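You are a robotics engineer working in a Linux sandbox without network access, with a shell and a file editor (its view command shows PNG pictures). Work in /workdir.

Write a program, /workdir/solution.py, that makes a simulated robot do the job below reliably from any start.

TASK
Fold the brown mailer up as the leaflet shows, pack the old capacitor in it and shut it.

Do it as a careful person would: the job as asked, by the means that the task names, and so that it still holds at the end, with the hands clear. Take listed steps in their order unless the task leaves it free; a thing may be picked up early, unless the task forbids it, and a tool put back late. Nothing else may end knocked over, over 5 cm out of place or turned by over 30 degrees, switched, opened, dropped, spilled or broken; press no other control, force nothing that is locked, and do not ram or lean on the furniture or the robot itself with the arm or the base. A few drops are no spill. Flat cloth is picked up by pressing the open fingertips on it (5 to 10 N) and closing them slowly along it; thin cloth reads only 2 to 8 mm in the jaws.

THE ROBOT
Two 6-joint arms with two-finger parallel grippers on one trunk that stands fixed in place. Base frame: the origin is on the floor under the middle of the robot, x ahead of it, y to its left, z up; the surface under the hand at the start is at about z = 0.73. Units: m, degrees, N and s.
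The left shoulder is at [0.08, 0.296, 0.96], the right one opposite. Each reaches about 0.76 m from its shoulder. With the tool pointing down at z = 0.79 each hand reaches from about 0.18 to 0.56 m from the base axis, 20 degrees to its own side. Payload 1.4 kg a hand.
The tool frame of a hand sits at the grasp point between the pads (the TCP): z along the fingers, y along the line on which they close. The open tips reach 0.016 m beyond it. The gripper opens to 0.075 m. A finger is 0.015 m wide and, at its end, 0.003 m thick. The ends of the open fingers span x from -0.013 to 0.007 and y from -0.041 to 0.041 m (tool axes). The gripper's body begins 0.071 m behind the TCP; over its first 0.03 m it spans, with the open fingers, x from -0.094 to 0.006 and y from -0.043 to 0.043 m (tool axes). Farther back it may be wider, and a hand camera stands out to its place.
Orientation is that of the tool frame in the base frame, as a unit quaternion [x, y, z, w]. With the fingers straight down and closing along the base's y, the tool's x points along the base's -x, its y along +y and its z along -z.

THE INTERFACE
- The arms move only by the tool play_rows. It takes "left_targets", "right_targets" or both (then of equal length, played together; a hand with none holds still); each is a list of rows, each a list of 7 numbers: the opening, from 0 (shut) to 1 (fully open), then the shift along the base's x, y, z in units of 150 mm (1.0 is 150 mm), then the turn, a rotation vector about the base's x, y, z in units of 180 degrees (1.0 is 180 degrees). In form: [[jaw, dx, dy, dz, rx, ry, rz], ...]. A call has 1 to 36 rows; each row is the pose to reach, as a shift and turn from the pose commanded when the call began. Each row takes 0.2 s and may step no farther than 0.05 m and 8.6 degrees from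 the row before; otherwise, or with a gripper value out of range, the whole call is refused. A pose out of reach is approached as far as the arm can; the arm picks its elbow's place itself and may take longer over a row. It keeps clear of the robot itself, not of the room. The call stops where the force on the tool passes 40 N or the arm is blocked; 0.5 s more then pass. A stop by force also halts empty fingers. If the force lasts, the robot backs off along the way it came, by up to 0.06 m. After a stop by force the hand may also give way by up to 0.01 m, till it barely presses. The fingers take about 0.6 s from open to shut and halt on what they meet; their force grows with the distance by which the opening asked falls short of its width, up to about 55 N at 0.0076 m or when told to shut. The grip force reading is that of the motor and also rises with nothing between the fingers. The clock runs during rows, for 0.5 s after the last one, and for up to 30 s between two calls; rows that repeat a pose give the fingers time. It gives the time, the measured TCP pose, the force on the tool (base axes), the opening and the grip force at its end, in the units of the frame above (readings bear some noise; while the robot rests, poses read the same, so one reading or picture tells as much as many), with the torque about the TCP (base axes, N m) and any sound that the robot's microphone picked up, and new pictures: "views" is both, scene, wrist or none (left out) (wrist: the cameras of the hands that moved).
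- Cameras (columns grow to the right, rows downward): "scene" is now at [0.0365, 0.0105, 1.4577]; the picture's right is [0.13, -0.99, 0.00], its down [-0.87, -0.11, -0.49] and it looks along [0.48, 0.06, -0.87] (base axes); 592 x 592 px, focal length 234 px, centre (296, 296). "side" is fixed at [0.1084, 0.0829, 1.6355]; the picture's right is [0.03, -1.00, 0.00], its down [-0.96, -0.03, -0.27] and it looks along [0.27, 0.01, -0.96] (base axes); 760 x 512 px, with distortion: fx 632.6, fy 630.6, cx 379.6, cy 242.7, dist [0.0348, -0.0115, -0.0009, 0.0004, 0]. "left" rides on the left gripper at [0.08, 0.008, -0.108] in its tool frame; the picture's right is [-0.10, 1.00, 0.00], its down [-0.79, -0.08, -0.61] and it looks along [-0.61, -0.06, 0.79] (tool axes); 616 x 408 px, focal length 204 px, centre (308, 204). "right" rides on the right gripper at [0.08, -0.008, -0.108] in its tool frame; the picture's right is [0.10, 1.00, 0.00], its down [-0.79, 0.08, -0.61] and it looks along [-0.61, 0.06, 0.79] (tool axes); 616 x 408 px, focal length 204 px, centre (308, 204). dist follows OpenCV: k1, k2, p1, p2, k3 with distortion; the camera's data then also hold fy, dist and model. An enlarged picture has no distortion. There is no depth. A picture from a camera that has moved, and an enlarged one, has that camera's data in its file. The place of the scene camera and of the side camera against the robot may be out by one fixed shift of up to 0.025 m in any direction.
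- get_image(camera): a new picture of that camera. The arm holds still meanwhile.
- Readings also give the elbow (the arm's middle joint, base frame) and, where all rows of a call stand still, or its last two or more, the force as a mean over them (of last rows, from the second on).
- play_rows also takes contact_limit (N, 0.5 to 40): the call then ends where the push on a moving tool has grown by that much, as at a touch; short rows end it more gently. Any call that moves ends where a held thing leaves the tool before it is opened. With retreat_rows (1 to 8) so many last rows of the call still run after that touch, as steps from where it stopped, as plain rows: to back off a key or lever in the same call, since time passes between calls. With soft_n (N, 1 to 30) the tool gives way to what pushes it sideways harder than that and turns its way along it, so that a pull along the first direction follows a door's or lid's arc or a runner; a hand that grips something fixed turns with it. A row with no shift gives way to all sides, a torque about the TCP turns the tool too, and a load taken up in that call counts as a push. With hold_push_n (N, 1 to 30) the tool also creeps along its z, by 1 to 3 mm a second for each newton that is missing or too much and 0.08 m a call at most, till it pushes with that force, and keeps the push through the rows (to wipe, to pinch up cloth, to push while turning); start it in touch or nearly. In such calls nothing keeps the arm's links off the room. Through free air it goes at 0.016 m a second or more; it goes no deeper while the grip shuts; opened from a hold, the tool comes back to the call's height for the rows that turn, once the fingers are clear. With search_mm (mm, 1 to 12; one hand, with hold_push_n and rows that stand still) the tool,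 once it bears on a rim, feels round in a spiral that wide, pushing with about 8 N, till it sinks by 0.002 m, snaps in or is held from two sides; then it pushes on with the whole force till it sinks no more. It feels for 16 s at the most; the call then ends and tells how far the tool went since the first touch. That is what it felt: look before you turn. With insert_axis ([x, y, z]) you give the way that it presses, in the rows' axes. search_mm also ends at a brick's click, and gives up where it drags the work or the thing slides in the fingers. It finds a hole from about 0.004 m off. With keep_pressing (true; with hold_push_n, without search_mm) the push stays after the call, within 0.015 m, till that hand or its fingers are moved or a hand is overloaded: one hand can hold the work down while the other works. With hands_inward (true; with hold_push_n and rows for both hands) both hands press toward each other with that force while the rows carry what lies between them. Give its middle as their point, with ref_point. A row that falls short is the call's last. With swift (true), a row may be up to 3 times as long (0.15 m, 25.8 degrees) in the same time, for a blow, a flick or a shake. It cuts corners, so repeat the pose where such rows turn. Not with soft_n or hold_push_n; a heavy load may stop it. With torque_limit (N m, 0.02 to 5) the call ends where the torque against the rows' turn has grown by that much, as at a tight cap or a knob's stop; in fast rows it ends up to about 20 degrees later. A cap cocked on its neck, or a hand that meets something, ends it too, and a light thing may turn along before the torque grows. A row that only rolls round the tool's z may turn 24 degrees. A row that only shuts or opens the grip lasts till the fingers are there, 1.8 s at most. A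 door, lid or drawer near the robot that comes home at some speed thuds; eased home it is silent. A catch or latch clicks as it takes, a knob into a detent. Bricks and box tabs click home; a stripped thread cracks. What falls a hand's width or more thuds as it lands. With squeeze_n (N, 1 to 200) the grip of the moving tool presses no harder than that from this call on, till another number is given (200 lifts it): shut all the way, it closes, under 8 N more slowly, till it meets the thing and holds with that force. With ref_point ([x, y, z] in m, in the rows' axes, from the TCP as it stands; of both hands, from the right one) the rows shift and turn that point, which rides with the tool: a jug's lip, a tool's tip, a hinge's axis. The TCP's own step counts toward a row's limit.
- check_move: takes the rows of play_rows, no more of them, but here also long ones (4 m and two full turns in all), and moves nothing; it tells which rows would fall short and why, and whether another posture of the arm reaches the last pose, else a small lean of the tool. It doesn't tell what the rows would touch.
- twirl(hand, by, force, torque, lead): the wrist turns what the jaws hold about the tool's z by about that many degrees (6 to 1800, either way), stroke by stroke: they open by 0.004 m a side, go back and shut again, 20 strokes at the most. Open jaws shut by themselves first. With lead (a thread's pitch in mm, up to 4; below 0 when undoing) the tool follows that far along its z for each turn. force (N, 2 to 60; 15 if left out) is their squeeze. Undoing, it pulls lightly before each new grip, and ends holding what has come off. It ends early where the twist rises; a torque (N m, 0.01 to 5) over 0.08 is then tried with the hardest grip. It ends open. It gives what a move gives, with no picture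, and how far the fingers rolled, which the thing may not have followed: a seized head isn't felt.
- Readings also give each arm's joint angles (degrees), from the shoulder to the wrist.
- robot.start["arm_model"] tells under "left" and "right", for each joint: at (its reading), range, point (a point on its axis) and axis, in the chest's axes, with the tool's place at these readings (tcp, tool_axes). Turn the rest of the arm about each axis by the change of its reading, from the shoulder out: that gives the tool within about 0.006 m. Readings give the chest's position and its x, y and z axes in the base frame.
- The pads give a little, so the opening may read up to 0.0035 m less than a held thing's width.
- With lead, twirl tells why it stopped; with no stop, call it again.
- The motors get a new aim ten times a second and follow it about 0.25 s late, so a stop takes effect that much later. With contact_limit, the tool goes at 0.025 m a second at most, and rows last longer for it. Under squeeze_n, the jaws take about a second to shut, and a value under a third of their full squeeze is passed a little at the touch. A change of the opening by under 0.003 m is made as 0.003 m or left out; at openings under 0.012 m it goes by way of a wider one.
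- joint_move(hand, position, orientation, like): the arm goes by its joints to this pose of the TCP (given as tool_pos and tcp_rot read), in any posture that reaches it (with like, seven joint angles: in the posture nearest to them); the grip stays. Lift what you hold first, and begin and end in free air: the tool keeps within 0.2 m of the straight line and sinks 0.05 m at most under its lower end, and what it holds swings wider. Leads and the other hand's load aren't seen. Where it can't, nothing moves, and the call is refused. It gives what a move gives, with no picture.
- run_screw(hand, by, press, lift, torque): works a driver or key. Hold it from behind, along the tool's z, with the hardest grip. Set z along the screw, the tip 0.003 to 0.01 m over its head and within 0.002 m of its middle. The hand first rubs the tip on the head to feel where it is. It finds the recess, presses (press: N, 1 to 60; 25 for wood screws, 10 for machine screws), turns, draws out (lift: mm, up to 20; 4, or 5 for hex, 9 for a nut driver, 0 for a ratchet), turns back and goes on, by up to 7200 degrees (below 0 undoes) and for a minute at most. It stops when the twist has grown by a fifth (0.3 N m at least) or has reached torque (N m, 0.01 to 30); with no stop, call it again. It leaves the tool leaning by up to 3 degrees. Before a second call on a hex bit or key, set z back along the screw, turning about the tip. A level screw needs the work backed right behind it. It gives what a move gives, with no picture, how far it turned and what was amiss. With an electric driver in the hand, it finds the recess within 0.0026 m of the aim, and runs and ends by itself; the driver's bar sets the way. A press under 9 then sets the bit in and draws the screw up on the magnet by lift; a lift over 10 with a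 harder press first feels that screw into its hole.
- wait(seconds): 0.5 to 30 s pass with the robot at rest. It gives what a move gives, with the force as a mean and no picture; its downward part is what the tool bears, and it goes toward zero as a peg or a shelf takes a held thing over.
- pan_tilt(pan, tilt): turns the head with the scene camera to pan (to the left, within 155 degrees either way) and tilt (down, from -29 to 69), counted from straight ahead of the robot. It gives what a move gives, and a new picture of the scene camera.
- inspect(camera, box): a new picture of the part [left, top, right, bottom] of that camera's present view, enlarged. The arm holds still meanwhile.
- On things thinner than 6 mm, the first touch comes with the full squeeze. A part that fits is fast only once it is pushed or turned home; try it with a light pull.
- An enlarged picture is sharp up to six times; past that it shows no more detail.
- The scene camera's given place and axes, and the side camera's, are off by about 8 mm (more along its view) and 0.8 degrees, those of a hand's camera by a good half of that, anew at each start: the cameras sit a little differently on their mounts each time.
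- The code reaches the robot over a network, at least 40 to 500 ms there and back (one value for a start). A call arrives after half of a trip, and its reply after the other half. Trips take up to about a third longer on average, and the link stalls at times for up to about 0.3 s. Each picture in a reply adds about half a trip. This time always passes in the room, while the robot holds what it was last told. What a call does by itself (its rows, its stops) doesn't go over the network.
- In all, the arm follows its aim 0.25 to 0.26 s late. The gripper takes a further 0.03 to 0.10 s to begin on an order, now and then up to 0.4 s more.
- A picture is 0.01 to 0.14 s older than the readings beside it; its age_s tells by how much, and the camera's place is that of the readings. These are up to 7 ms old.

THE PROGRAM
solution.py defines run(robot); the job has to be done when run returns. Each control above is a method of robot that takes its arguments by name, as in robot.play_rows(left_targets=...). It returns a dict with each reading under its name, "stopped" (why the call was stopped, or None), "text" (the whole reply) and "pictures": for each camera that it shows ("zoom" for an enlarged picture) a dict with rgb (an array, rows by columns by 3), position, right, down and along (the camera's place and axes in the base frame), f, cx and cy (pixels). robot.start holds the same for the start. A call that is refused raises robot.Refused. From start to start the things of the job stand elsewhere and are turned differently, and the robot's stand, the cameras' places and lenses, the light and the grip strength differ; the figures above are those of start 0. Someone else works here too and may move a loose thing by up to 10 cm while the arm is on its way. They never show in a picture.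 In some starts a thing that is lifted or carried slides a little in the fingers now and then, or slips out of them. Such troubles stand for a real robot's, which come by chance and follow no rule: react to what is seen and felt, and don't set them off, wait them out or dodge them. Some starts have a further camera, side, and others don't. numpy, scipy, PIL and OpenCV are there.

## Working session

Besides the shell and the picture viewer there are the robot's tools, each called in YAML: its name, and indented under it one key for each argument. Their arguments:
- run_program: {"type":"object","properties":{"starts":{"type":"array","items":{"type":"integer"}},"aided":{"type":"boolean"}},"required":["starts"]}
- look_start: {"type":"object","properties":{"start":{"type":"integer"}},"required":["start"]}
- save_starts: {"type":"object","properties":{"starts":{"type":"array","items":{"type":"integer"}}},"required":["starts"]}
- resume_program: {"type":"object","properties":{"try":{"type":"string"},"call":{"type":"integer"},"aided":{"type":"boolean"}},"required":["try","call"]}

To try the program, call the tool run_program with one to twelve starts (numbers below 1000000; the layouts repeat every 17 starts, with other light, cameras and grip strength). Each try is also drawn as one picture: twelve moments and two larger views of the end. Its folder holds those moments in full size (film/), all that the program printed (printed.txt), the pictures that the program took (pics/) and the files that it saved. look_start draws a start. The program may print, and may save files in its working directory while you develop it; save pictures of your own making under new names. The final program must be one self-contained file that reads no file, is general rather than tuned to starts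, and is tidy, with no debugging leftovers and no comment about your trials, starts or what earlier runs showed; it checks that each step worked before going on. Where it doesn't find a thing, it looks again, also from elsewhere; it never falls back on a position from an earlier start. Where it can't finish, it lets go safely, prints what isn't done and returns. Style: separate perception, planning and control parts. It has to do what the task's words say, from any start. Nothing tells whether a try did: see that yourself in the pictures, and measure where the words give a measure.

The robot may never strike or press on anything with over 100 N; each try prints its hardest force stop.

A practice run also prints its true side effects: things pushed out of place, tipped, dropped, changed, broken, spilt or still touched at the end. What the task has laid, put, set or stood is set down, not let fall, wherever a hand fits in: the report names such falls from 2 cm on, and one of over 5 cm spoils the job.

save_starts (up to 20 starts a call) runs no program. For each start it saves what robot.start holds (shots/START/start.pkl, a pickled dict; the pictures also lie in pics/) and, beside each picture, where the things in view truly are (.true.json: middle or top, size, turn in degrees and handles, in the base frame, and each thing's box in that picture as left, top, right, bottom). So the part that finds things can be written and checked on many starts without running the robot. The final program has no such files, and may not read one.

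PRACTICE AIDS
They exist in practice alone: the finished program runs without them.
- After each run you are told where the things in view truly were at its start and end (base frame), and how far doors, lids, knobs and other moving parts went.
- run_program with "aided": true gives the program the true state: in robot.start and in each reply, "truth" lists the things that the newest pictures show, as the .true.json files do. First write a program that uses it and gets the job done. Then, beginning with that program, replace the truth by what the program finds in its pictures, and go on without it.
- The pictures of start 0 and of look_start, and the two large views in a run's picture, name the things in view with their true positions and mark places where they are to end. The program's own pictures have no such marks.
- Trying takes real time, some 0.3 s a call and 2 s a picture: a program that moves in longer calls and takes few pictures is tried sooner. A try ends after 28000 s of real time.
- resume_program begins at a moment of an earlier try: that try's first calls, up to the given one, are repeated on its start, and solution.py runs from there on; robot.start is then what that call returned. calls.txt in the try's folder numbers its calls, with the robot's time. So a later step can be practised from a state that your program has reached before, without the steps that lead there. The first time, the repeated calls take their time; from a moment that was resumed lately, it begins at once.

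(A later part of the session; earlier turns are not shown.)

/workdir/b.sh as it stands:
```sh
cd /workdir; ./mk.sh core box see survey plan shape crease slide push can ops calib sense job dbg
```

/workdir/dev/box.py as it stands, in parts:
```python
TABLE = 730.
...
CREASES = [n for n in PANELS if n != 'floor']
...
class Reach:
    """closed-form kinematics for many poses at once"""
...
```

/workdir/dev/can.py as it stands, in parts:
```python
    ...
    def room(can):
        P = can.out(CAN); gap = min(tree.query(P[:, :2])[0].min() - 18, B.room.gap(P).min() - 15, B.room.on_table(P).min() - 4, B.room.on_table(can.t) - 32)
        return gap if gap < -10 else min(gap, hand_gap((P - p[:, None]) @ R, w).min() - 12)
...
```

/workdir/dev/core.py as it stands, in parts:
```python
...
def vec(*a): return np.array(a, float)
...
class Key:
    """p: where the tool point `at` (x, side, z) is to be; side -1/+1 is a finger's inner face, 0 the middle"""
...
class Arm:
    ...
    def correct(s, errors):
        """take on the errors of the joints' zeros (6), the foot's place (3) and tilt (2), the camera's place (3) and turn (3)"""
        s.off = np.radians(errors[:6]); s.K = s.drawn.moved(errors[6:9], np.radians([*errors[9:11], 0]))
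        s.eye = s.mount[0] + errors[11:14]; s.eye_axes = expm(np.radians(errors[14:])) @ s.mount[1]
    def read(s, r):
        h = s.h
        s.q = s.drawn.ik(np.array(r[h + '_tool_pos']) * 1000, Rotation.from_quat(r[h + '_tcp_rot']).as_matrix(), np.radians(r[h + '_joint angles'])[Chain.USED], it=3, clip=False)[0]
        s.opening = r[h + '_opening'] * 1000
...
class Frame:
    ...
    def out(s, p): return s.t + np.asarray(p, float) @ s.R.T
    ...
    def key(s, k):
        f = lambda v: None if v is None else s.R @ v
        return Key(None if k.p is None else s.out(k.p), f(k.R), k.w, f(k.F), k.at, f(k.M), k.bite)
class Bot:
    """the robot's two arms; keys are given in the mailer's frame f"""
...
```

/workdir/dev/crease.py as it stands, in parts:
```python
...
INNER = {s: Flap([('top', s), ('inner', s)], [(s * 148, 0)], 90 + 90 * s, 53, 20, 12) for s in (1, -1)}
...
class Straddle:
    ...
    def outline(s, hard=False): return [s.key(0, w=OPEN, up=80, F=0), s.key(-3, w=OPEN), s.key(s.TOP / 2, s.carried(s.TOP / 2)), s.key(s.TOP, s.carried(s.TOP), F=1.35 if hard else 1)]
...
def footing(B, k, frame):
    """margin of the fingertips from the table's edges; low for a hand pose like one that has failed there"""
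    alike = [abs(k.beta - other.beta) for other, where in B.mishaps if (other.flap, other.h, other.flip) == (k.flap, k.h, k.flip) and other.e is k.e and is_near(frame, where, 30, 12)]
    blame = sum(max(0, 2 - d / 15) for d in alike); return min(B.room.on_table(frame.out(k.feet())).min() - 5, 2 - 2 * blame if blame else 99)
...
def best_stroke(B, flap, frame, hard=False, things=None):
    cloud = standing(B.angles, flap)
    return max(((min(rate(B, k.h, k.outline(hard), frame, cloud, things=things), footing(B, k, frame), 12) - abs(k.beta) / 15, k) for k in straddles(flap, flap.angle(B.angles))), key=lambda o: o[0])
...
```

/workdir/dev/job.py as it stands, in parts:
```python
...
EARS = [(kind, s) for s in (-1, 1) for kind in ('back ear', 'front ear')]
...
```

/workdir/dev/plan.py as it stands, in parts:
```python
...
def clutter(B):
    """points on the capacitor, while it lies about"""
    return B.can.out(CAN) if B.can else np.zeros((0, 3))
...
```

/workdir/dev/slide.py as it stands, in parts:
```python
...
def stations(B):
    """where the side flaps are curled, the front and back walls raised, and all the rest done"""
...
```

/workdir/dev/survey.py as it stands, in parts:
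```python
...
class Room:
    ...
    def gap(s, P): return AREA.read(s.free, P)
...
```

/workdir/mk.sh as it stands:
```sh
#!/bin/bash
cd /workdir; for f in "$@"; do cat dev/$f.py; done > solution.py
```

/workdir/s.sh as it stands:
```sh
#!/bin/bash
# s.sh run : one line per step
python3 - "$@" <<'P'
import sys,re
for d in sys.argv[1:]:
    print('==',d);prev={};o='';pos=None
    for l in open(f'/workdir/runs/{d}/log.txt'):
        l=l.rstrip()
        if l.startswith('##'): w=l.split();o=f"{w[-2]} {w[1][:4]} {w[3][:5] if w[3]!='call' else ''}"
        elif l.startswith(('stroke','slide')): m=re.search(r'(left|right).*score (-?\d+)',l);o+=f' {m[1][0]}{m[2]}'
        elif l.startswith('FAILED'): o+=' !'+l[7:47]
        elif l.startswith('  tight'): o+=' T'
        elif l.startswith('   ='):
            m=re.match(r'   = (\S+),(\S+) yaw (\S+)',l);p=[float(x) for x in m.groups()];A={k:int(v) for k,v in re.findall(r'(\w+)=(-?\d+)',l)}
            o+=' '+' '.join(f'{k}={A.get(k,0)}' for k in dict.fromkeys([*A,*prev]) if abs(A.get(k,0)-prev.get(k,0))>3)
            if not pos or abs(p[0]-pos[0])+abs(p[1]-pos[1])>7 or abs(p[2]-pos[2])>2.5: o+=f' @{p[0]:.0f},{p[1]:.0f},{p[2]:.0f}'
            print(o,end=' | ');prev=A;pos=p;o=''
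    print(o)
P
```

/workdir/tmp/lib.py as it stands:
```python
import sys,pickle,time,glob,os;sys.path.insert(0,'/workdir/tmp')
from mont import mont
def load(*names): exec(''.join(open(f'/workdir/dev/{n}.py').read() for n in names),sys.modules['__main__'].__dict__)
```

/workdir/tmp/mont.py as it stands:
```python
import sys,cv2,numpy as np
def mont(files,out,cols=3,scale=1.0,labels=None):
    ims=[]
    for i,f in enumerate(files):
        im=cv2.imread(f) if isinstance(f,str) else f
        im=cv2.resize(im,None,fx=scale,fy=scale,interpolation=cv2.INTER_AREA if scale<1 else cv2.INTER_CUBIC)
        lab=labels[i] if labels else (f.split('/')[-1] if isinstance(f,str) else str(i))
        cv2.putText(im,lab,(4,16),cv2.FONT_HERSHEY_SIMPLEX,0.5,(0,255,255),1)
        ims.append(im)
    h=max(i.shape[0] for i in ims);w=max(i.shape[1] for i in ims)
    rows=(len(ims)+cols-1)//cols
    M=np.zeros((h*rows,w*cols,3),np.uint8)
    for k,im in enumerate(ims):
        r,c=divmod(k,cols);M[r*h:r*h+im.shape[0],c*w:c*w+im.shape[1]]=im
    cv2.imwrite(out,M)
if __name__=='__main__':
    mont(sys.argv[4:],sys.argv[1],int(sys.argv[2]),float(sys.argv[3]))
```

```bash
cd /workdir && for s in 38 20 48; do echo == $s; sed -n '/^grip/,$p' runs/079_start$s/log.txt | cut -c1-260 | grep -v "^   ="; done
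```

```text
== 38
grip left [-45. -54.] 20 -1
  split=True lea L-1.9 S w66.7 g16 l-1.6 a0.1 F0,11,-30 | w66.7 g16 l-0.7 a1.0 | w66.7 g16 l-0.2 a1.8 | w66.7 g15 l0.9 a3.3 | w66.7 g15 l2.3 a5.1 | w66.4 g17 l4.0 a7.2 | w66.4 g17 l5.3 a8.9 | w66.4 g17 l6.8 a10.9
                 L-2.4 S w67.5 g16 l-1.4 a0.0 F-1,11,-29 | w67.0 g17 l6.7 a9.6
  C=25           L-2.5 S w66.2 g24 l-1.4 a0.2 F0,11,-29 | w65.6 g23 l6.7 a9.8
  l0=-5          L-2.3 S w67.8 g16 l-1.5 a0.2 F0,11,-26 | w67.2 g16 l6.7 a10.0
  side=0.1       L-1.8 S w69.9 g18 l-0.8 a0.7 F0,3,-29 | w69.1 g17 l7.4 a11.4
  side=0.6       L-2.4 S w69.1 g16 l-1.1 a0.0 F0,17,-30 | w64.8 g15 l4.9 a7.2
  M=450          L-2.3 S w59.7 g17 l-1.9 a0.6 F0,10,-28 | w59.4 g15 l6.5 a10.5
  P=18           L-3.7 S w58.6 g7 l-2.2 a0.0 F0,8,-20 | w55.1 g15 l4.8 a7.6
  leans=(2, 6)   L-2.4 S w62.1 g16 l-1.8 a0.8 F0,11,-29 | w61.8 g17 l6.2 a9.4
  C=14           L-2.9 S w62.9 g13 l-1.8 a0.1 F0,11,-28 | w62.4 g11 l5.4 a8.7
  l0=-6 land=-7  L-4.3 S w48.3 g2 l-3.4 a0.0 F0,11,-28 | w47.8 g0 l5.6 a6.7
                 L-2.5 S w61.6 g16 l-1.9 a0.0 F0,10,-28 | w61.3 g17 l5.9 a9.3
grip left [ 45. -54.] 0 -1
                 L-2.7 S w66.2 g15 l-1.8 a0.2 F0,11,-28 | w65.6 g16 l5.8 a9.9
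grip left [-45. -54.] 0 -1
                 L-2.4 S w67.2 g16 l-1.8 a0.1 F0,11,-29 | w66.7 g16 l6.0 a10.2
grip left [ 45. -54.] 10 -1
                 L-2.5 S w67.5 g16 l-1.4 a0.5 F0,11,-28 | w67.0 g15 l6.6 a9.4
grip left [-45. -54.] 10 -1
                 L-1.8 S w68.3 g16 l-1.3 a0.3 F0,11,-29 | w67.5 g18 l7.2 a10.2
grip left [ 45. -54.] 20 -1
FAILED left hand out of reach, approached as far as the arm can: row 10 (row 10: the arm would meet the robot's body; short by 0.016 m and 3.0 degrees)
grip left [-45. -54.] 20 -1
                 L-2.0 S w66.2 g16 l-1.5 a0.5 F-1,11,-30 | w65.6 g15 l6.7 a9.7
grip left [-45. -54.] -10 -1
                 L-1.8 S w69.1 g15 l-1.1 a0.6 F1,11,-28 | w68.6 g16 l6.4 a9.5
end
== 20
grip left [-45. -54.] 10 -1
  split=True lea L-2.1 S w67.2 g15 l-1.8 a0.0 F0,10,-25 | w67.2 g15 l-1.7 a0.3 | w67.2 g15 l-1.2 a1.0 | w67.2 g15 l-0.1 a2.4 | w67.0 g17 l1.3 a4.3 | w67.0 g16 l3.1 a6.4 | w66.7 g16 l4.1 a7.8 | w66.7 g15 l6.0 a10.1
                 L-2.3 S w66.2 g16 l-1.8 a0.1 F0,10,-24 | w65.8 g16 l6.1 a10.3
  C=25           L-2.3 S w65.0 g22 l-1.9 a0.0 F0,10,-25 | w64.6 g24 l6.3 a10.3
  l0=-5          L-2.4 S w63.8 g17 l-1.8 a0.0 F0,10,-24 | w63.4 g16 l6.4 a10.2
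  side=0.1       L-2.4 S w67.4 g16 l-2.1 a0.0 F0,2,-25 | w67.0 g16 l5.4 a10.0
  side=0.6       L-2.2 S w65.8 g17 l-1.4 a0.2 F0,15,-25 | w62.9 g15 l4.5 a7.6
  M=450          L-2.4 S w59.5 g17 l-2.2 a0.5 F0,9,-25 | w59.0 g17 l6.0 a10.2
  P=18           L-2.8 S w55.4 g11 l-2.4 a0.0 F0,6,-16 | w54.7 g16 l5.3 a8.4
  leans=(2, 6)   L-2.4 S w59.5 g17 l-2.2 a0.4 F0,9,-24 | w59.0 g17 l5.3 a9.0
  C=14           L-2.4 S w59.8 g8 l-2.0 a0.4 F0,9,-23 | w59.3 g15 l4.9 a8.4
  l0=-6 land=-7  L-4.4 S w49.0 g6 l-2.6 a0.0 F-1,10,-26 | w46.8 g0 l5.9 a0.0
                 L-3.0 S w59.3 g16 l-2.2 a0.0 F0,9,-24 | w58.8 g18 l4.9 a8.1
grip left [ 45. -54.] 0 -1
                 L-2.3 S w68.2 g16 l-1.9 a0.5 F0,10,-26 | w67.7 g16 l5.8 a10.9
grip left [-45. -54.] 0 -1
                 L-2.3 S w66.5 g16 l-2.1 a0.0 F0,10,-25 | w66.0 g16 l5.5 a10.0
grip left [ 45. -54.] -10 -1
                 L-2.4 S w69.8 g16 l-1.3 a0.2 F0,10,-25 | w69.6 g16 l5.8 a9.9
grip left [-45. -54.] 10 -1
                 L-2.2 S w66.2 g15 l-2.0 a0.0 F0,10,-26 | w66.0 g16 l5.7 a9.9
grip left [-45. -54.] 20 -1
                 L-2.0 S w67.7 g16 l-1.8 a0.2 F0,10,-26 | w67.2 g16 l6.1 a10.4
grip left [-45. -54.] 30 -1
                 L-2.3 S w67.2 g15 l-1.8 a0.2 F-2,11,-30 | w66.7 g16 l6.5 a10.8
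grip left [-45. -54.] -10 -1
                 L-1.9 S w67.2 g16 l-1.6 a-0.0 F0,10,-26 | w66.7 g16 l5.9 a9.7
end
== 48
grip left [ 45. -54.] -30 1
  split=True lea L-1.7 S w66.5 g16 l-1.0 a0.4 F1,11,-29 | w66.5 g16 l-0.2 a1.5 | w66.1 g16 l0.8 a2.6 | w66.1 g16 l1.7 a3.9 | w66.1 g16 l3.1 a5.9 | w66.1 g16 l4.1 a7.3 | w66.1 g16 l5.8 a9.4 | w65.8 g16 l6.7 a10.6
                 L-1.7 S w66.8 g15 l-1.2 a0.2 F1,11,-30 | w66.1 g16 l7.2 a11.5
  C=25           L-1.5 S w61.6 g18 l-0.4 a1.6 F1,11,-31 | w51.1 g16 l8.9 a11.1
  l0=-5          L-1.5 S w64.0 g16 l-1.2 a0.0 F1,11,-28 | w63.3 g16 l7.5 a11.3
  side=0.1       L-1.6 S w67.2 g16 l-1.1 a0.4 F0,2,-26 | w62.6 g14 l8.0 a12.0
FAILED stopped in row 4 (left hand): the force on the tool passed its limit at 40 N (the readings are from after the stop); the commanded pose is now the measured one
  M=450          L-1.7 S w58.4 g16 l-1.6 a0.8 F0,10,-27 | w58.1 g16 l6.3 a10.2
  P=18           L-3.2 S w57.7 g5 l-2.4 a0.4 F1,7,-20 | w50.0 g11 l5.4 a8.2
  leans=(2, 6)   L-1.6 S w58.1 g16 l-1.6 a0.4 F1,10,-28 | w57.7 g16 l6.4 a9.7
  C=14           L-1.5 S w57.4 g14 l-1.7 a0.1 F0,10,-27 | w57.0 g12 l5.9 a8.9
  l0=-6 land=-7  L-2.8 S w49.7 g6 l-2.3 a0.0 F1,11,-30 | w47.3 g0 l6.6 a0.0
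                 L-1.6 S w58.1 g15 l-1.7 a0.0 F0,10,-27 | w57.7 g16 l6.2 a9.0
grip left [ 45. -54.] 0 1
                 L-3.2 S w64.8 g16 l-2.0 a0.2 F0,10,-27 | w64.4 g16 l5.5 a9.5
grip left [-45. -54.] 0 1
                 L-4.0 S w61.2 g16 l-2.4 a0.2 F0,10,-27 | w60.9 g16 l5.7 a9.7
grip left [ 45. -54.] -10 1
                 L-2.1 S w65.1 g16 l-1.6 a0.7 F0,10,-28 | w64.4 g15 l6.4 a10.6
grip left [-45. -54.] -10 1
                 L-3.9 S w58.8 g14 l-2.0 a0.0 F0,10,-27 | w58.4 g16 l5.7 a8.7
grip left [ 45. -54.] -20 1
                 L-2.1 S w65.5 g16 l-1.5 a0.6 F0,11,-29 | w64.8 g16 l6.8 a11.2
grip left [-45. -54.] -20 1
FAILED left hand out of reach, approached as far as the arm can: row 10 (row 10: the arm would meet the robot's body; short by 0.008 m and 2.0 degrees)
grip left [ 45. -54.] 10 1
                 L-2.4 S w67.2 g16 l-1.6 a0.2 F0,10,-27 | w66.8 g15 l6.2 a10.3
end
```

```bash
cd /workdir; cat tmp/dry.py; cat dev/can.py | cut -c1-260
```

```text
# dry run of the job against a perfect fake robot: tmp/dry.py start...
from lib import *
import json, io
load(*'core box see survey plan shape crease slide push can ops calib job dbg'.split())
LAY={0:(.35,.159,-133,.317,-.072),1:(.527,.273,144,.43,-.101),2:(.372,.198,178,.529,-.173)}
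class Fake:
    class Refused(Exception): pass
    def __init__(s,st):
        s.start=st; s.K={h:Chain(st,h) for h in HANDS}; s.q={h:np.radians(st[h+'_joint angles'])[Chain.USED] for h in HANDS}; s.t=0; s.w=dict(left=.075,right=.075); s.thing=0
    def rep(s):
        r=dict(text='click',stopped=None,time_s=s.t); s.t+=.7
        for h in HANDS:
            p,R=s.K[h].fk(s.q[h]); r[h+'_tool_pos']=p/1000; r[h+'_tcp_rot']=Rotation.from_matrix(R).as_quat(); r[h+'_joint angles']=np.insert(np.degrees(s.q[h]),2,0); r[h+'_opening']=max(s.w[h],.0518 if h=='right' and ('capac' in DBG.step) else .003); r[h+'_grasp_force']=0
        return r
    def joint_move(s,hand,position,orientation,like):
        s.q[hand]=s.K[hand].ik(np.array(position)*1000,Rotation.from_quat(orientation).as_matrix(),np.radians(like)[Chain.USED])[0]; s.t+=2; return s.rep()
    def play_rows(s,**k):
        for h in HANDS:
            p0,R0=s.K[h].fk(s.q[h])
            for row in k.get(h+'_targets',[]):
                row=np.array(row); s.t+=.2; s.w[h]=row[0]*.075; s.q[h],e=s.K[h].ik(p0+row[1:4]*150,expm(row[4:]*np.pi)@R0,s.q[h])
                if e>1: debug('LIMIT',h,np.degrees(s.q[h]).round())
        return s.rep()
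    def __getattr__(s,n): return lambda **k:s.rep()
def show(*a): pass
def say(*a): pass
RollSide.check=lambda s,B:None
def can_from_hand(B): return B.can
def confirm(B): pass
def sense(B):
    home(B,B.busy); home(B)
    if 'sliding' in DBG.step: B.f=Frame(B.f.t+np.r_[rng.normal(0,6,2),0],B.f.yaw+rng.normal(0,2))
    elif B.phase==1: B.f=Frame(B.f.t+np.r_[rng.normal(0,1.5,2),0],B.f.yaw+rng.normal(-.7,1))
    A=B.angles
    if 'packing' in DBG.step: B.can=Frame(B.f.t,B.f.yaw); B.packed=True
    if 'curling' in DBG.step or 'front wall' in DBG.step:
        for flap in list(INNER.values())+[FRONT,TUCK]:
            if flap.creases[-1] in B.loose: A[flap.creases[-1]]-=4*(flap.angle(A)<40)
    if 'the lid' in DBG.step: A['lid']=91
    B.loose=set(); debug(f'   = {fmt(B.f.t[:2])} yaw {B.f.yaw:.1f} can {fmt(B.can.t)}', ' '.join(f'{SHORT[k]}={a:.0f}' for k, a in B.angles.items() if abs(a) > 2))
def calibrate(B):
    for h in HANDS:
        e=rng.normal(0,1,17)*vec(.2,.2,.2,2,1.5,2,0,3,3,.3,.3,3,3,3,.3,.3,.3); e[6]=3.9*e[3]; a=B.A[h]; a.correct(e); a.reach=Reach(a); a.resync(); B.jm(h,ASIDE[h].p,ASIDE[h].R)
    T={t['name'].replace('brown mailer','').strip():t for f in glob.glob(f'/workdir/shots/{sid}/pics/*.true.json') for t in json.load(open(f))['things']}
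    DBG.T.update(T); B.f=true_frame(T); B.can=true_can(); DBG.T.clear()
    pic=B.r.start['pictures']['scene']; V=View(pic,*camera_of(pic)); near,right,leaf=ROOMS[sid]
    B.room=Room(near,right,(AREA.x>leaf)&(AREA.y>-100)); B.stations=stations(B); debug('room',near,right,[(f.t[:2].round().tolist(), f.yaw) for f in B.stations])
    for h in HANDS:
        for key in calibration_poses(B,h,7): move(B,h,key)
        move(B,h,ASIDE[h])
ROOMS=pickle.load(open('/workdir/tmp/rooms.pkl','rb'))
os.chdir('/workdir/tmp')
for sid in map(int,sys.argv[1:]):
    rng=np.random.default_rng(sid); DBG.log=open(f'/workdir/tmp/dry{sid}.txt','w'); DBG.t0=time.time(); DBG.step=''; print(sid,end=' ',flush=True)
    try: run(Fake(pickle.load(open(f'/workdir/shots/{sid}/start.pkl','rb'))))
    except Exception: print(traceback.format_exc()[-900:])
def can_key(can, tilt, w, up=0., force=0.):
    """the jaws across the capacitor; tilt is (lean, beta, flip)"""
    R = grip(90, *tilt); low = (finger_ends(w or 52) @ R.T)[:, 2].min()
    return can.key(Key(vec(0, 0, max(20, 4 - low) + up), R, w, force * UP, (0, 0, 0), ZERO))
def finger_ends(w): return np.array([(x, side * w / 2, 16) for x in (6, -7) for side in (1, -1)])
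def can_tilts(leans=(0,)): return list(product(leans, range(-40, 41, 10), (1, -1)))
def awkwardness(tilt): return abs(tilt[0]) / 3 + abs(tilt[1]) / 15
def picking(B, tilt):
    raised = box_cloud(B.angles); raised = B.f.out(raised[raised[:, 2] > 6]); keys = [can_key(B.can, tilt, 70, up, force) for up, force in ((0, 0), (60, 3))]
    return min(rate(B, 'right', keys, Frame(), raised if len(raised) else None), 10) - awkwardness(tilt)
def pick_up(B, tilt):
    """grip the capacitor, having looked at it again from just above"""
    h = B.busy = 'right'; a = B.A[h]; make_way(B, h, [can_key(B.can, tilt, OPEN, 60)]); move(B, h, can_key(B.can, tilt, OPEN, 60))
    can = can_from_hand(B); B.can = None; need(can, 'the capacitor is not where it was'); w = OPEN if tilt[0] == 0 else 68
    reach(B, h, can_key(can, tilt, w, 25)); B.settle(h); reach(B, h, can_key(can, tilt, w), step=10); reach(B, h, can_key(can, tilt, 0), squeeze_n=30); shut_jaws(B, h, 58)
    need(44 < a.opening < 58, 'the jaws missed the capacitor'); key = can_key(can, tilt, 0)
    B.held = (can.out(CAN[::2]) - key.p) @ key.R; B.picked = can, tilt; return can
def reach(B, h, *keys, step=25, **kw): return B.send({h: B.A[h].commands(fill(B.A[h].key, keys, step))}, **kw)
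def still_held(B):
    if B.A['right'].opening < 44: B.held = None; raise Failed('the capacitor slipped out of the jaws')
def parking(B, swept, hands):
    """(score, tilt, place) for moving the capacitor clear of the points swept by the mailer and of the right hand's keys; no tilt if it may stay"""
    tree = cKDTree(swept[:, :2]); p, R = poses(hands, Frame()); w = np.array([k.w for k in hands])[:, None]
    def room(can):
        P = can.out(CAN); gap = min(tree.query(P[:, :2])[0].min() - 18, B.room.gap(P).min() - 15, B.room.on_table(P).min() - 4, B.room.on_table(can.t) - 32)
        return gap if gap < -10 else min(gap, hand_gap((P - p[:, None]) @ R, w).min() - 12)
    def handy(can, tilts): return max((min(rate(B, 'right', [can_key(can, t, 70, up, 3) for up in (0, 60)], Frame()), 10) - awkwardness(t), t) for t in tilts)
    if room(B.can) > 0 and handy(B.can, can_tilts())[0] > 4: return 10, None, B.can
    places = [Frame(vec(x, y, TABLE), yaw) for x in np.arange(max(230, B.room.near + 34), 620, 15) for y in np.arange(B.room.right + 34, -120, 15) for yaw in range(0, 180, 30)]
    places = sorted(((min(room(f), 20) / 2 - norm(f.t - B.can.t) / 60 - max(0, np.hypot(f.t[0] - 60, f.t[1] + 300) - 450) / 20, f) for f in places), key=lambda o: -o[0])[:25]
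    picks = sorted(((picking(B, t), t) for t in can_tilts((0, -9, 9, -17, 17))), reverse=True)[:8]; best = (-99, None, None)
    for (worth, f), (pick, tilt), half in product(places, picks, (0, 180)):
        if worth + min(pick, 6) <= best[0]: continue
        place = Frame(f.t, f.yaw + half); score = worth + min(pick, handy(place, [(0,) + tilt[1:]])[0], 6) - abs(wrap(place.yaw - B.can.yaw)) / 100
        if score > best[0]: best = score, tilt, place
    return best
def carry(B, key): move(B, 'right', key); still_held(B); B.settle('right')
def set_down(B, can, tilt):
    """lower the held capacitor onto the table, from just above its place"""
    reach(B, 'right', can_key(can, tilt, 0, 6, 3), *[can_key(can, tilt, 0, -2, -1)] * 2, step=10); B.held = None; B.can = can; B.lay = can.t
    reach(B, 'right', *[can_key(can, tilt, OPEN)] * 3, can_key(can, tilt, OPEN, 60))
def park(B, tilt, place):
    debug('park', tilt, place.t[:2], place.yaw); can = pick_up(B, tilt); level = (0,) + tilt[1:]
    reach(B, 'right', can_key(can, tilt, 0, 22, 3)); carry(B, can_key(place, level, 0, 22, 3)); set_down(B, place, level)
def pack(B):
    h = 'right'; cloud = B.f.out(box_cloud(B.angles)); lean = Rx(11)
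    def inside(turn, tilt, w, up, force=0):
        return B.f.key(Key(vec(0, 1, 28) + up * (lean @ UP), lean @ grip(turn + 90, 0, *tilt[1:]), w, force * UP, (0, 0, 0), ZERO))
    def worth(o):
        turn, tilt = o; keys = [inside(turn, tilt, 59, up) for up in (0, 70)]; placing = min(rate(B, h, keys, Frame()), rate(B, h, keys, Frame(), cloud) + 38)
        return min(picking(B, tilt), placing - awkwardness(tilt)) - abs(wrap(B.f.yaw + turn - B.can.yaw)) / 100
    turn, tilt = max(product((0, 180), can_tilts((0, -9, 9))), key=worth); debug('pack', turn, tilt, round(worth((turn, tilt)))); need(worth((turn, tilt)) > -6, 'the capacitor is out of reach')
    can = pick_up(B, tilt); reach(B, h, can_key(can, tilt, 0, 40, 3)); near = inside(turn, tilt, 0, 72, 3); near.p = near.p + B.f.R @ vec(70, -45, 0)
    carry(B, near); confirm(B); reach(B, h, inside(turn, tilt, 0, 66, 3), step=15); B.settle(h); still_held(B); show(B, 'over', h)
    reach(B, h, *[inside(turn, tilt, 0, up, force) for up, force in ((12, 3), (2, 2), (-1, -1))], step=10); show(B, 'down', h)
    need(B.tip(h, (0, 0, 0))[2] < 40, 'the capacitor does not go into the mailer'); B.held = None
    reach(B, h, *[inside(turn, tilt, 59, 0)] * 3, inside(turn, tilt, 59, 75), step=15); B.lay = B.f.t
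def put_back(B):
    """return a capacitor that is still held to where it was picked up"""
    can, tilt = B.picked; key = B.A['right'].now()
    reach(B, 'right', Key(vec(*key.p[:2], max(key.p[2], TABLE + 95)), key.R, 0., 3 * UP, (0, 0, 0), ZERO), step=12); carry(B, can_key(can, tilt, 0, 22, 3)); set_down(B, can, tilt)
```

```bash
cd /workdir && ./b.sh && cat > tmp/r0.py <<'E'
# offline: restore a state of a run:  B=state('078_start48', t)
from lib import *
load(*'core box see survey plan shape crease slide push can ops calib sense job dbg'.split())
def debug(*a): print(*a)
def state(run,t):
    D=pickle.load(open(f'/workdir/runs/{run}/states.pkl','rb')); S=D['states'][min(D['states'],key=lambda k:abs(k-t))]
    class R: start=D['start']; Refused=Exception
    B=Bot(R); B.pics['scene']=S['scene']; B.head=S['head']; B.room.__dict__.update(S['room']); B.f=Frame(*S['f']); B.can=Frame(*S['can']); B.lay=B.can.t; B.angles=S['angles']; B.packed=S['packed']; B.phase=S['phase']
    for h,a in B.A.items():
        a.correct(S['errors'][h]); a.reach=Reach(a); a.qc,a.goal,a.slip,k,a.jaw,a.adrift=S['A'][h]; a.key=Key(); a.key.__dict__.update(k)
    A=B.angles; B.angles=dict.fromkeys(CREASES,0.); B.stations=stations(B); B.angles=A; B.tries=Counter(); B.cleared=B.can; return B
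E
cat > tmp/r1.py <<'E'
exec(open('r0.py').read())
B=state('078_start48',340); print(B.f.t,B.f.yaw,B.can.t,[(f.t,f.yaw) for f in B.stations])
for f in [B.f]+list(B.stations):
    for th in (None,clutter(B)):
        sc,k=best_stroke(B,INNER[1],f,things=th); print(f.t,f.yaw,round(sc,1),k.h,k.beta,k.flip,footing(B,k,f))
for yaw in (-60,-75,-90,-105,-120,-135,-150):
    print(yaw,[[ (round(best_stroke(B,INNER[1],f,things=clutter(B))[0]),round(B.room.gap(f.out(outline({}))).min())) for y in (-25,25,75) for f in [Frame(vec(x,y,TABLE),yaw)]] for x in (355,385,415)])
E
cd tmp; OMP_NUM_THREADS=1 python3 r1.py
```

```text
[365.8 -17.3 730. ] -118.12802020490395 [ 299. -339.  730.] [(array([355., -25., 730.]), -120), (array([388.,  40., 730.]), -151), (array([420.,   0., 730.]), -90)]
[365.8 -17.3 730. ] -118.12802020490395 -3.8 right 0 -1 62.52281022163936
[365.8 -17.3 730. ] -118.12802020490395 -3.8 right 0 -1 62.52281022163936
[355. -25. 730.] -120 -7.4 right 10 -1 45.78423833758271
[355. -25. 730.] -120 -7.4 right 10 -1 45.78423833758271
[388.  40. 730.] -151 -0.6 right 20 1 0.7016821110149749
[388.  40. 730.] -151 -0.6 right 20 1 0.7016821110149749
[420.   0. 730.] -90 10.5 right -20 1 99
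[420.   0. 730.] -90 10.5 right -20 1 99
-60 [[(11, 12), (10, 20), (9, 28)], [(10, 0), (9, 0), (8, 0)], [(10, 0), (10, 0), (9, 0)]]
-75 [[(11, 0), (11, 0), (9, 8)], [(11, 0), (10, 0), (8, 0)], [(9, 0), (9, 0), (7, 0)]]
-90 [[(10, 0), (10, 0), (6, 4)], [(11, 0), (11, 0), (9, 0)], [(11, 0), (10, 0), (8, 0)]]
-105 [[(-1, 0), (-4, 0), (0, 8)], [(4, 0), (1, 0), (5, 0)], [(10, 0), (6, 0), (6, 0)]]
-120 [[(-7, 32), (-9, 11), (-3, 8)], [(-4, 4), (-2, 0), (4, 0)], [(-2, 0), (5, 0), (7, 0)]]
-135 [[(-9, 57), (-6, 42), (-3, 38)], [(-9, 37), (-6, 14), (-1, 11)], [(-4, 17), (3, 0), (9, 0)]]
-150 [[(-31, 66), (-31, 72), (-31, 60)], [(-3, 34), (-2, 42), (-2, 32)], [(0, 8), (3, 14), (5, 0)]]
```

```bash
cd /workdir && cat > tmp/r1.py <<'E'
exec(open('r0.py').read())
B=state('078_start49',480); print(B.f.t,B.f.yaw,{k:round(v) for k,v in B.angles.items() if abs(v)>4})
for s in (1,-1): B.angles['inner',s]=0;B.angles['top',s]=0
for ears in (-28,88):
  for e in EARS: B.angles[e]=ears
  for f in (Frame(vec(420,0,TABLE),-90),Frame(vec(405,12,TABLE),-86),Frame(vec(435,-12,TABLE),-95)):
    for s in (1,-1):
        sc,k=best_stroke(B,INNER[s],f,things=clutter(B)); print(ears,f.t,f.yaw,s,round(sc,1),k.h,k.beta,k.flip)
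E
cd tmp; OMP_NUM_THREADS=1 python3 r1.py; cd ..; ./s.sh 077_start20 077_start21 077_start26 078_start35 078_start36 | cut -c1-1100
```

```text
[395.6  35.3 730. ] -151.58126315075125 {'front': 90, 'back': 90, 'tuck': 34, ('front ear', 1): -38, ('back ear', 1): -27, ('top', 1): -4, ('inner', 1): 63, ('front ear', -1): -38, ('back ear', -1): -27, ('top', -1): -6, ('inner', -1): 29}
-28 [420.   0. 730.] -90 1 -7.3 right -40 1
-28 [420.   0. 730.] -90 -1 -7.3 left 40 -1
-28 [405.  12. 730.] -86 1 -7.3 right -40 1
-28 [405.  12. 730.] -86 -1 -6.4 left -10 -1
-28 [435. -12. 730.] -95 1 -7.3 right -40 1
-28 [435. -12. 730.] -95 -1 -7.3 left 40 -1
88 [420.   0. 730.] -90 1 -10.2 right 0 1
88 [420.   0. 730.] -90 -1 -12.9 left 30 -1
88 [405.  12. 730.] -86 1 -8.7 right 0 1
88 [405.  12. 730.] -86 -1 -6.4 left -10 -1
88 [435. -12. 730.] -95 1 -12.1 right 0 1
88 [435. -12. 730.] -95 -1 -12.9 left 30 -1
== 077_start20
  @392,292,-158 | 59 movi capac  | 78 curl flap l5  | 91 curl flap l5  | 104 curl flap l5 fw=21 @393,284,-159 | 117 curl flap l5 fw=48 | 130 slid maile l10  @403,138,-124 | 142 curl flap l10 riw=25 | 155 curl flap l11 liw=21 | 168 slid maile l10  @398,30,-152 | 180 rais front r8 fw=72 | 191 rais front r3 fw=89 rfe=-28 lfe=-28 @401,25,-150 | 210 curl flap r2 tf=30 | 223 rais back fw=81 bw=92 rbe=-31 | 247 slid maile r4 lbe=-31 @415,1,-89 | 258 fold ears lbe=84 | 274 fold ears lfe=90 | 292 fold ears rbe=83 | 309 fold ears rfe=89 | 327 sett walls fw=88 | 342 rais sides row=48 | 359 roll sides T rbe=89 row=89 rwt=86 riw=93 | 391 rais sides low=48 | 410 roll sides T rwt=94 riw=86 lbe=90 low=90 lwt=80 liw=99 @412,6,-88 | 456 pack capac  | 478 fold wings llw=96 @434,18,-95 | 499 fold wings !a hand fell short of its aim tf=22 @441,21,-90 | 516 fold wings rlw=91 | 534 fold tuck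 l=-12 tf=57 lwt=86 liw=93 | 552 shut lid l=90 tf=87 @424,8,-90 | 
== 077_start21
  @404,347,-131 | 60 movi capac  | 79 curl flap l2  | 92 curl flap l2  | 105 curl flap l2  | 118 curl flap l2 fw=26 | 131 curl flap l2 fw=60 | 144 slid maile l10  @417,199,-111 | 156 curl flap l11  @420,204,-111 | 169 curl flap l10 riw=24 | 182 curl flap l11 liw=24 | 195 slid maile l10  @396,49,-152 | 207 rais front r6 fw=72 | 218 rais front r4 fw=85 rfe=-9 lfe=-9 @404,35,-149 | 237 rais front r1 fw=93 rfe=-38 lfe=-38 | 256 slid maile l10 fw=89 lfe=-28 @388,51,-150 | 267 curl flap r1 tf=29 | 280 rais back bw=88 rbe=-21 lbe=-21 | 306 slid maile r9  @417,9,-89 | 318 fold ears lbe=83 | 335 fold ears fw=84 lfe=86 | 352 fold ears rbe=88 | 368 fold ears rfe=87 | 386 sett walls fw=92 | 401 rais sides row=47 | 420 roll sides T row=90 rwt=80 riw=99 @417,-2,-88 | 483 rais sides low=47 | 502 roll sides T !stopped in row 1 (left hand): the force  rwt=90 riw=90 lfe=79 low=24 lwt=17 liw=75 | 557 rais sides T !a hand fell short of its aim tf=21 | 572 rais sides T !a hand fell short of its aim  | 
== 077_start26
  @425,99,-16 | 59 movi capac  | 77 curl flap r3 !a hand fell short of its aim  | 87 curl flap r3 !a hand fell short of its aim  | 97 curl flap r3 !a hand fell short of its aim  | 107 curl flap r3 !a hand fell short of its aim  | 117 curl flap r3 !a hand fell short of its aim  | 127 curl flap r3 !a hand fell short of its aim  | 138 curl flap r7 !a hand fell short of its aim  @442,90,-12 | 149 curl flap r7 liw=22 | 162 curl flap r6 liw=44 | 175 slid maile l8 lwt=6 @350,-34,-91 | 187 curl flap r9 riw=23 | 200 slid maile l9  @366,47,-154 | 212 rais front r-2 fw=21 @369,42,-153 | 225 rais front r-2 fw=47 | 238 rais front r3 fw=71 | 249 rais front r1 fw=87 rfe=-16 lfe=-16 @370,34,-152 | 268 curl flap r2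 tf=31 | 281 rais back bw=88 rbe=-19 liw=42 | 307 slid maile r8 lbe=-19 @424,4,-90 | 320 fold ears lbe=83 | 337 fold ears lfe=86 | 352 fold ears rbe=83 | 369 fold ears rfe=88 | 386 rais sides row=48 | 403 roll sides T rbe=89 row=89 rwt=90 riw=89 | 440 rais sides low=48 liw=33 | 459 roll sides T lfe=90 lbe=90 low=90 lwt=79 liw=100 | 503 pack capac  | 525 fold wings llw=88 | 543 fold wings rl
== 078_start35
  @530,272,144 | 62 movi capac  | 82 curl flap l9 riw=29 | 97 curl flap l9 riw=44 | 112 slid maile l9 riw=56 @461,163,50 | 127 curl flap l11 liw=26 | 142 slid maile l9  @456,96,129 | 156 slid maile r7  @436,52,210 | 170 rais front r1 fw=27 | 185 rais front r1 fw=63 | 200 rais front r11 fw=72 | 213 rais front r2 fw=85 rfe=-10 lfe=-11 @440,42,212 | 237 rais front r1 fw=91 rfe=-37 lfe=-37 | 259 curl flap r1 tf=30 | 274 rais back bw=89 rbe=-26 lbe=-26 | 300 slid maile r7 bw=84 liw=31 @420,10,270 | 313 fold ears bw=77 lbe=84 | 332 fold ears fw=83 lfe=86 | 351 fold ears rbe=85 | 368 fold ears rfe=88 | 388 sett walls fw=92 | 405 sett walls bw=91 | 421 rais sides row=47 riw=45 | 440 roll sides T fw=88 rfe=90 rbe=90 row=90 rwt=81 riw=90 | 473 rais sides low=47 | 494 roll sides T rwt=90 lbe=90 low=90 lwt=90 liw=90 | 527 pack capac  | 550 fold wings llw=90 | 569 fold wings rlw=37 | 592 fold wings rlw=29 @421,15,277 | 611 fold wings  @426,20,281 | 630 fold wings rlw=36 | 
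== 078_start36
 riw=4 @370,202,179 | 62 movi capac  | 81 curl flap l7 fw=12 | 96 curl flap l7 fw=34 | 111 curl flap l4 fw=63 | 126 slid maile l10  @381,103,253 | 140 curl flap l7 riw=27 | 155 curl flap l12 liw=26 | 170 slid maile l10  @379,35,205 | 184 rais front r6 fw=72 | 197 rais front r1 fw=89 rfe=-35 lfe=-35 @380,27,207 | 219 curl flap r2 tf=30 | 234 rais back bw=87 rbe=-19 lbe=-18 | 261 slid maile r10 bw=79 @417,5,270 | 275 fold ears bw=73 lbe=84 | 294 fold ears fw=80 lfe=85 | 313 fold ears rbe=85 | 331 fold ears rfe=86 | 349 sett walls fw=89 | 368 sett walls bw=89 | 385 rais sides row=47 | 406 roll sides T rbe=90 row=90 rwt=90 riw=90 | 437 rais sides low=47 | 458 roll sides T lfe=90 lbe=90 low=90 lwt=79 liw=100 | 488 pack capac  | 512 fold wings llw=30 | 531 fold wings  | 550 fold wings l=4 @420,-2,269 | 569 fold wings llw=24 l=0 @424,-8,265 | 588 fold wings  @424,-15,259 | 
```

```bash
cd /workdir && cat tmp/d0.py tmp/d3.py tmp/ev.sh; grep -h "TRUE" runs/078_start*/log.txt | sed 's/.*call/call/' | grep -v "TRUE rwt=[78][0-9] riw=[0-9]*$\|TRUE lwt=[78][0-9] liw=[0-9]*$" | head -70 | cut -c1-110
```

```text
from lib import *
load(*'core box see survey plan shape crease slide push can ops calib job dbg sense'.split())
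def stream(f):
    with open(f,'rb') as h:
        while True:
            try: yield pickle.load(h)
            except EOFError: return
def mkview(v):
    pic=dict(rgb=cv2.imdecode(v['png'],1),f=v['f'],cx=v['cx'],cy=v['cy']); V=View(pic,v['pos'].copy(),v['axes'].copy()); V.raw=pic['rgb']; V.camera=v['camera']; return V
def draw(V,f,angles,col=(0,255,0),im=None):
    im=V.raw[...,::-1].copy() if im is None else im
    for n,(R,t) in placements(angles).items():
        P=np.c_[np.array(PANELS[n][3]),np.zeros(len(PANELS[n][3]))]@R.T+t; uv=V.project(f.out(P))
        cv2.polylines(im,[np.round(uv*8).astype('i4')],True,col,1,cv2.LINE_AA,3)
    return im
def sights(d):
    out=[]
    for v in d['views']:
        pic=dict(rgb=cv2.imdecode(v['png'],1),f=v['f'],cx=v['cx'],cy=v['cy']); V=Sight(pic,v['pos'].copy(),v['axes'].copy()); V.raw=pic['rgb']; c=v['camera']
        if c=='scene': blind=blind_spots(V,balls=[d['hands'][h][3] for h in HANDS])
        else: p,R,w,_=d['hands'][c]; blind=blind_spots(V,Key(p,R,w))
        V.blind=blind; out.append(V.prepare(blind,.3 if c=='scene' else 1.5))
    return out
def errs(sh,d):
    T=d['truth']; f=Frame(*T['f']); return f.into(sh.frame.t)[:2],wrap(sh.frame.yaw-f.yaw),{k:sh.angles[k]-a for k,a in T['angles'].items()}
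def picture(views,sh,out='a.png',k=1):
    ims=[]
    for V in views:
        im=V.raw[...,::-1].copy(); im=np.clip(im*(140/np.percentile(im,80)),0,255).astype('u1'); im[V.blind]//=2; im=cv2.resize(im,None,fx=k,fy=k,interpolation=cv2.INTER_CUBIC)
        for (panel,P,uv,n),col in ((sh.outer_edges(V),(0,255,0)),(sh.inner_edges(V),(0,0,255))):
            for u in uv: cv2.circle(im,tuple(np.round(((u+.5)*k-.5)*8).astype(int)),6,col,-1,cv2.LINE_AA,3)
        ims.append(im)
    return ims
exec(open('d0.py').read())
D=list(stream(f'/workdir/runs/{sys.argv[1]}/data.pkl')); ims=[]
for i in map(int,sys.argv[2:]):
    d=D[i]; t0=time.time(); V=sights(d); t1=time.time(); p=d['prior']; sh=fit_mailer(V,Frame(*p['f']),p['angles'],p['loose']); e=errs(sh,d)
    print(i,d['step'],round(sh.agreement(V),2),f'{t1-t0:.1f} {time.time()-t1:.1f}s',fmt(e[0],1),f'{e[1]:.1f}',' '.join(f'{SHORT[k]}={d["truth"]["angles"][k]:.0f}{a:+.0f}' for k,a in e[2].items() if abs(a)>1.5))
    ims+=picture(V,sh)
mont(ims,'a.png',3)
cd /workdir/tmp; export OMP_NUM_THREADS=1 OPENBLAS_NUM_THREADS=1
ls ../runs | grep -E "^(${1:-07[67]})_" | xargs -P2 -n1 python3 d5.py | sort -s -k1,1 > ev.txt; wc -l ev.txt
call 473 #23 ag 0.84 TRUE rwt=81
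call 494 #24 ag 0.82 TRUE rwt=81
call 442 #21 ag 0.78 TRUE rwt=80
call 462 #22 ag 0.79 TRUE rwt=80 liw=42
call 270 #13 ag 0.96 TRUE lwt=2
call 735 #32 ag 0.91 TRUE rwt=30 riw=84
call 750 #33 ag 0.80 TRUE rwt=30 riw=84
call 251 #17 ag 0.87 TRUE riw=-0 lwt=0
call 256 #18 ag 0.88 TRUE riw=-0 lwt=0 liw=31
call 534 #24 ag 0.85 TRUE row=52 rwt=40 riw=76
call 551 #25 ag 0.87 TRUE rwt=40 riw=76
call 372 #19 ag 0.95 TRUE liw=24
call 390 #20 ag 0.97 TRUE liw=24
call 409 #21 ag 0.97 TRUE liw=24
call 428 #22 ag 0.97 TRUE liw=24
call 449 #23 ag 0.89 TRUE liw=24
call 481 #24 ag 0.97 TRUE liw=24
call 502 #25 ag 0.92 TRUE lwt=-0 liw=22
call 264 #12 ag 0.98 TRUE liw=54
call 292 #13 ag 0.85 TRUE lwt=0 liw=48
call 306 #14 ag 0.86 TRUE lwt=0 liw=48
call 323 #15 ag 0.82 TRUE lwt=0 liw=48
call 341 #16 ag 0.82 TRUE lwt=0 liw=48
call 358 #17 ag 0.84 TRUE lwt=0 liw=48
call 376 #18 ag 0.83 TRUE lwt=0 liw=48
call 393 #19 ag 0.86 TRUE lwt=0 liw=48
call 412 #20 ag 0.89 TRUE lwt=0 liw=48
call 433 #21 ag 0.85 TRUE lwt=0 liw=48
call 465 #22 ag 0.90 TRUE lwt=0 liw=48
call 487 #23 ag 0.86 TRUE lwt=0 liw=39
call 368 #18 ag 0.96 TRUE liw=22
call 387 #19 ag 0.93 TRUE liw=22
call 408 #20 ag 0.97 TRUE liw=22
call 438 #21 ag 0.98 TRUE liw=22
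call 594 #28 ag 0.97 TRUE l=92 lwt=79 liw=100 CAN OFF 14,3,-3
call 514 #23 ag 0.76 TRUE rfe=88 row=40 rwt=33 lfe=87
call 531 #24 ag 0.80 TRUE rfe=88 rbe=77 row=40 rwt=33
call 562 #25 ag 0.92 TRUE rwt=36 riw=59
call 575 #26 ag 0.88 TRUE rwt=36 riw=59
call 594 #27 ag 0.87 TRUE rwt=32 riw=64
```

```bash
cd /workdir && diff -rq dev old/dev078; cd tmp && OMP_NUM_THREADS=1 python3 d3.py 078_start56 23 25; OMP_NUM_THREADS=1 python3 d3.py 078_start49 24
```

```text
23 rolling the sides 0.76 0.1 1.1s 0.8,1.2 0.4 tf=46+3 rfe=88-45 rbe=77+2 row=40+35 rwt=33-31 rlw=1+3 lfe=87+10 lwt=0-3 liw=26+4
25 rolling the sides 0.92 0.1 1.1s 0.1,0.6 -0.0 tf=46+3 rbe=88-2 row=9+3 rwt=36-33 riw=59+30 low=4-2 lwt=0-2 liw=26+5
24 rolling the sides 0.85 0.1 1.1s 1.1,0.7 -0.3 rfe=88+4 rbe=84-2 row=52+21 rwt=40-44 riw=76+21 lfe=85-4 lwt=0-7 liw=23+4
```

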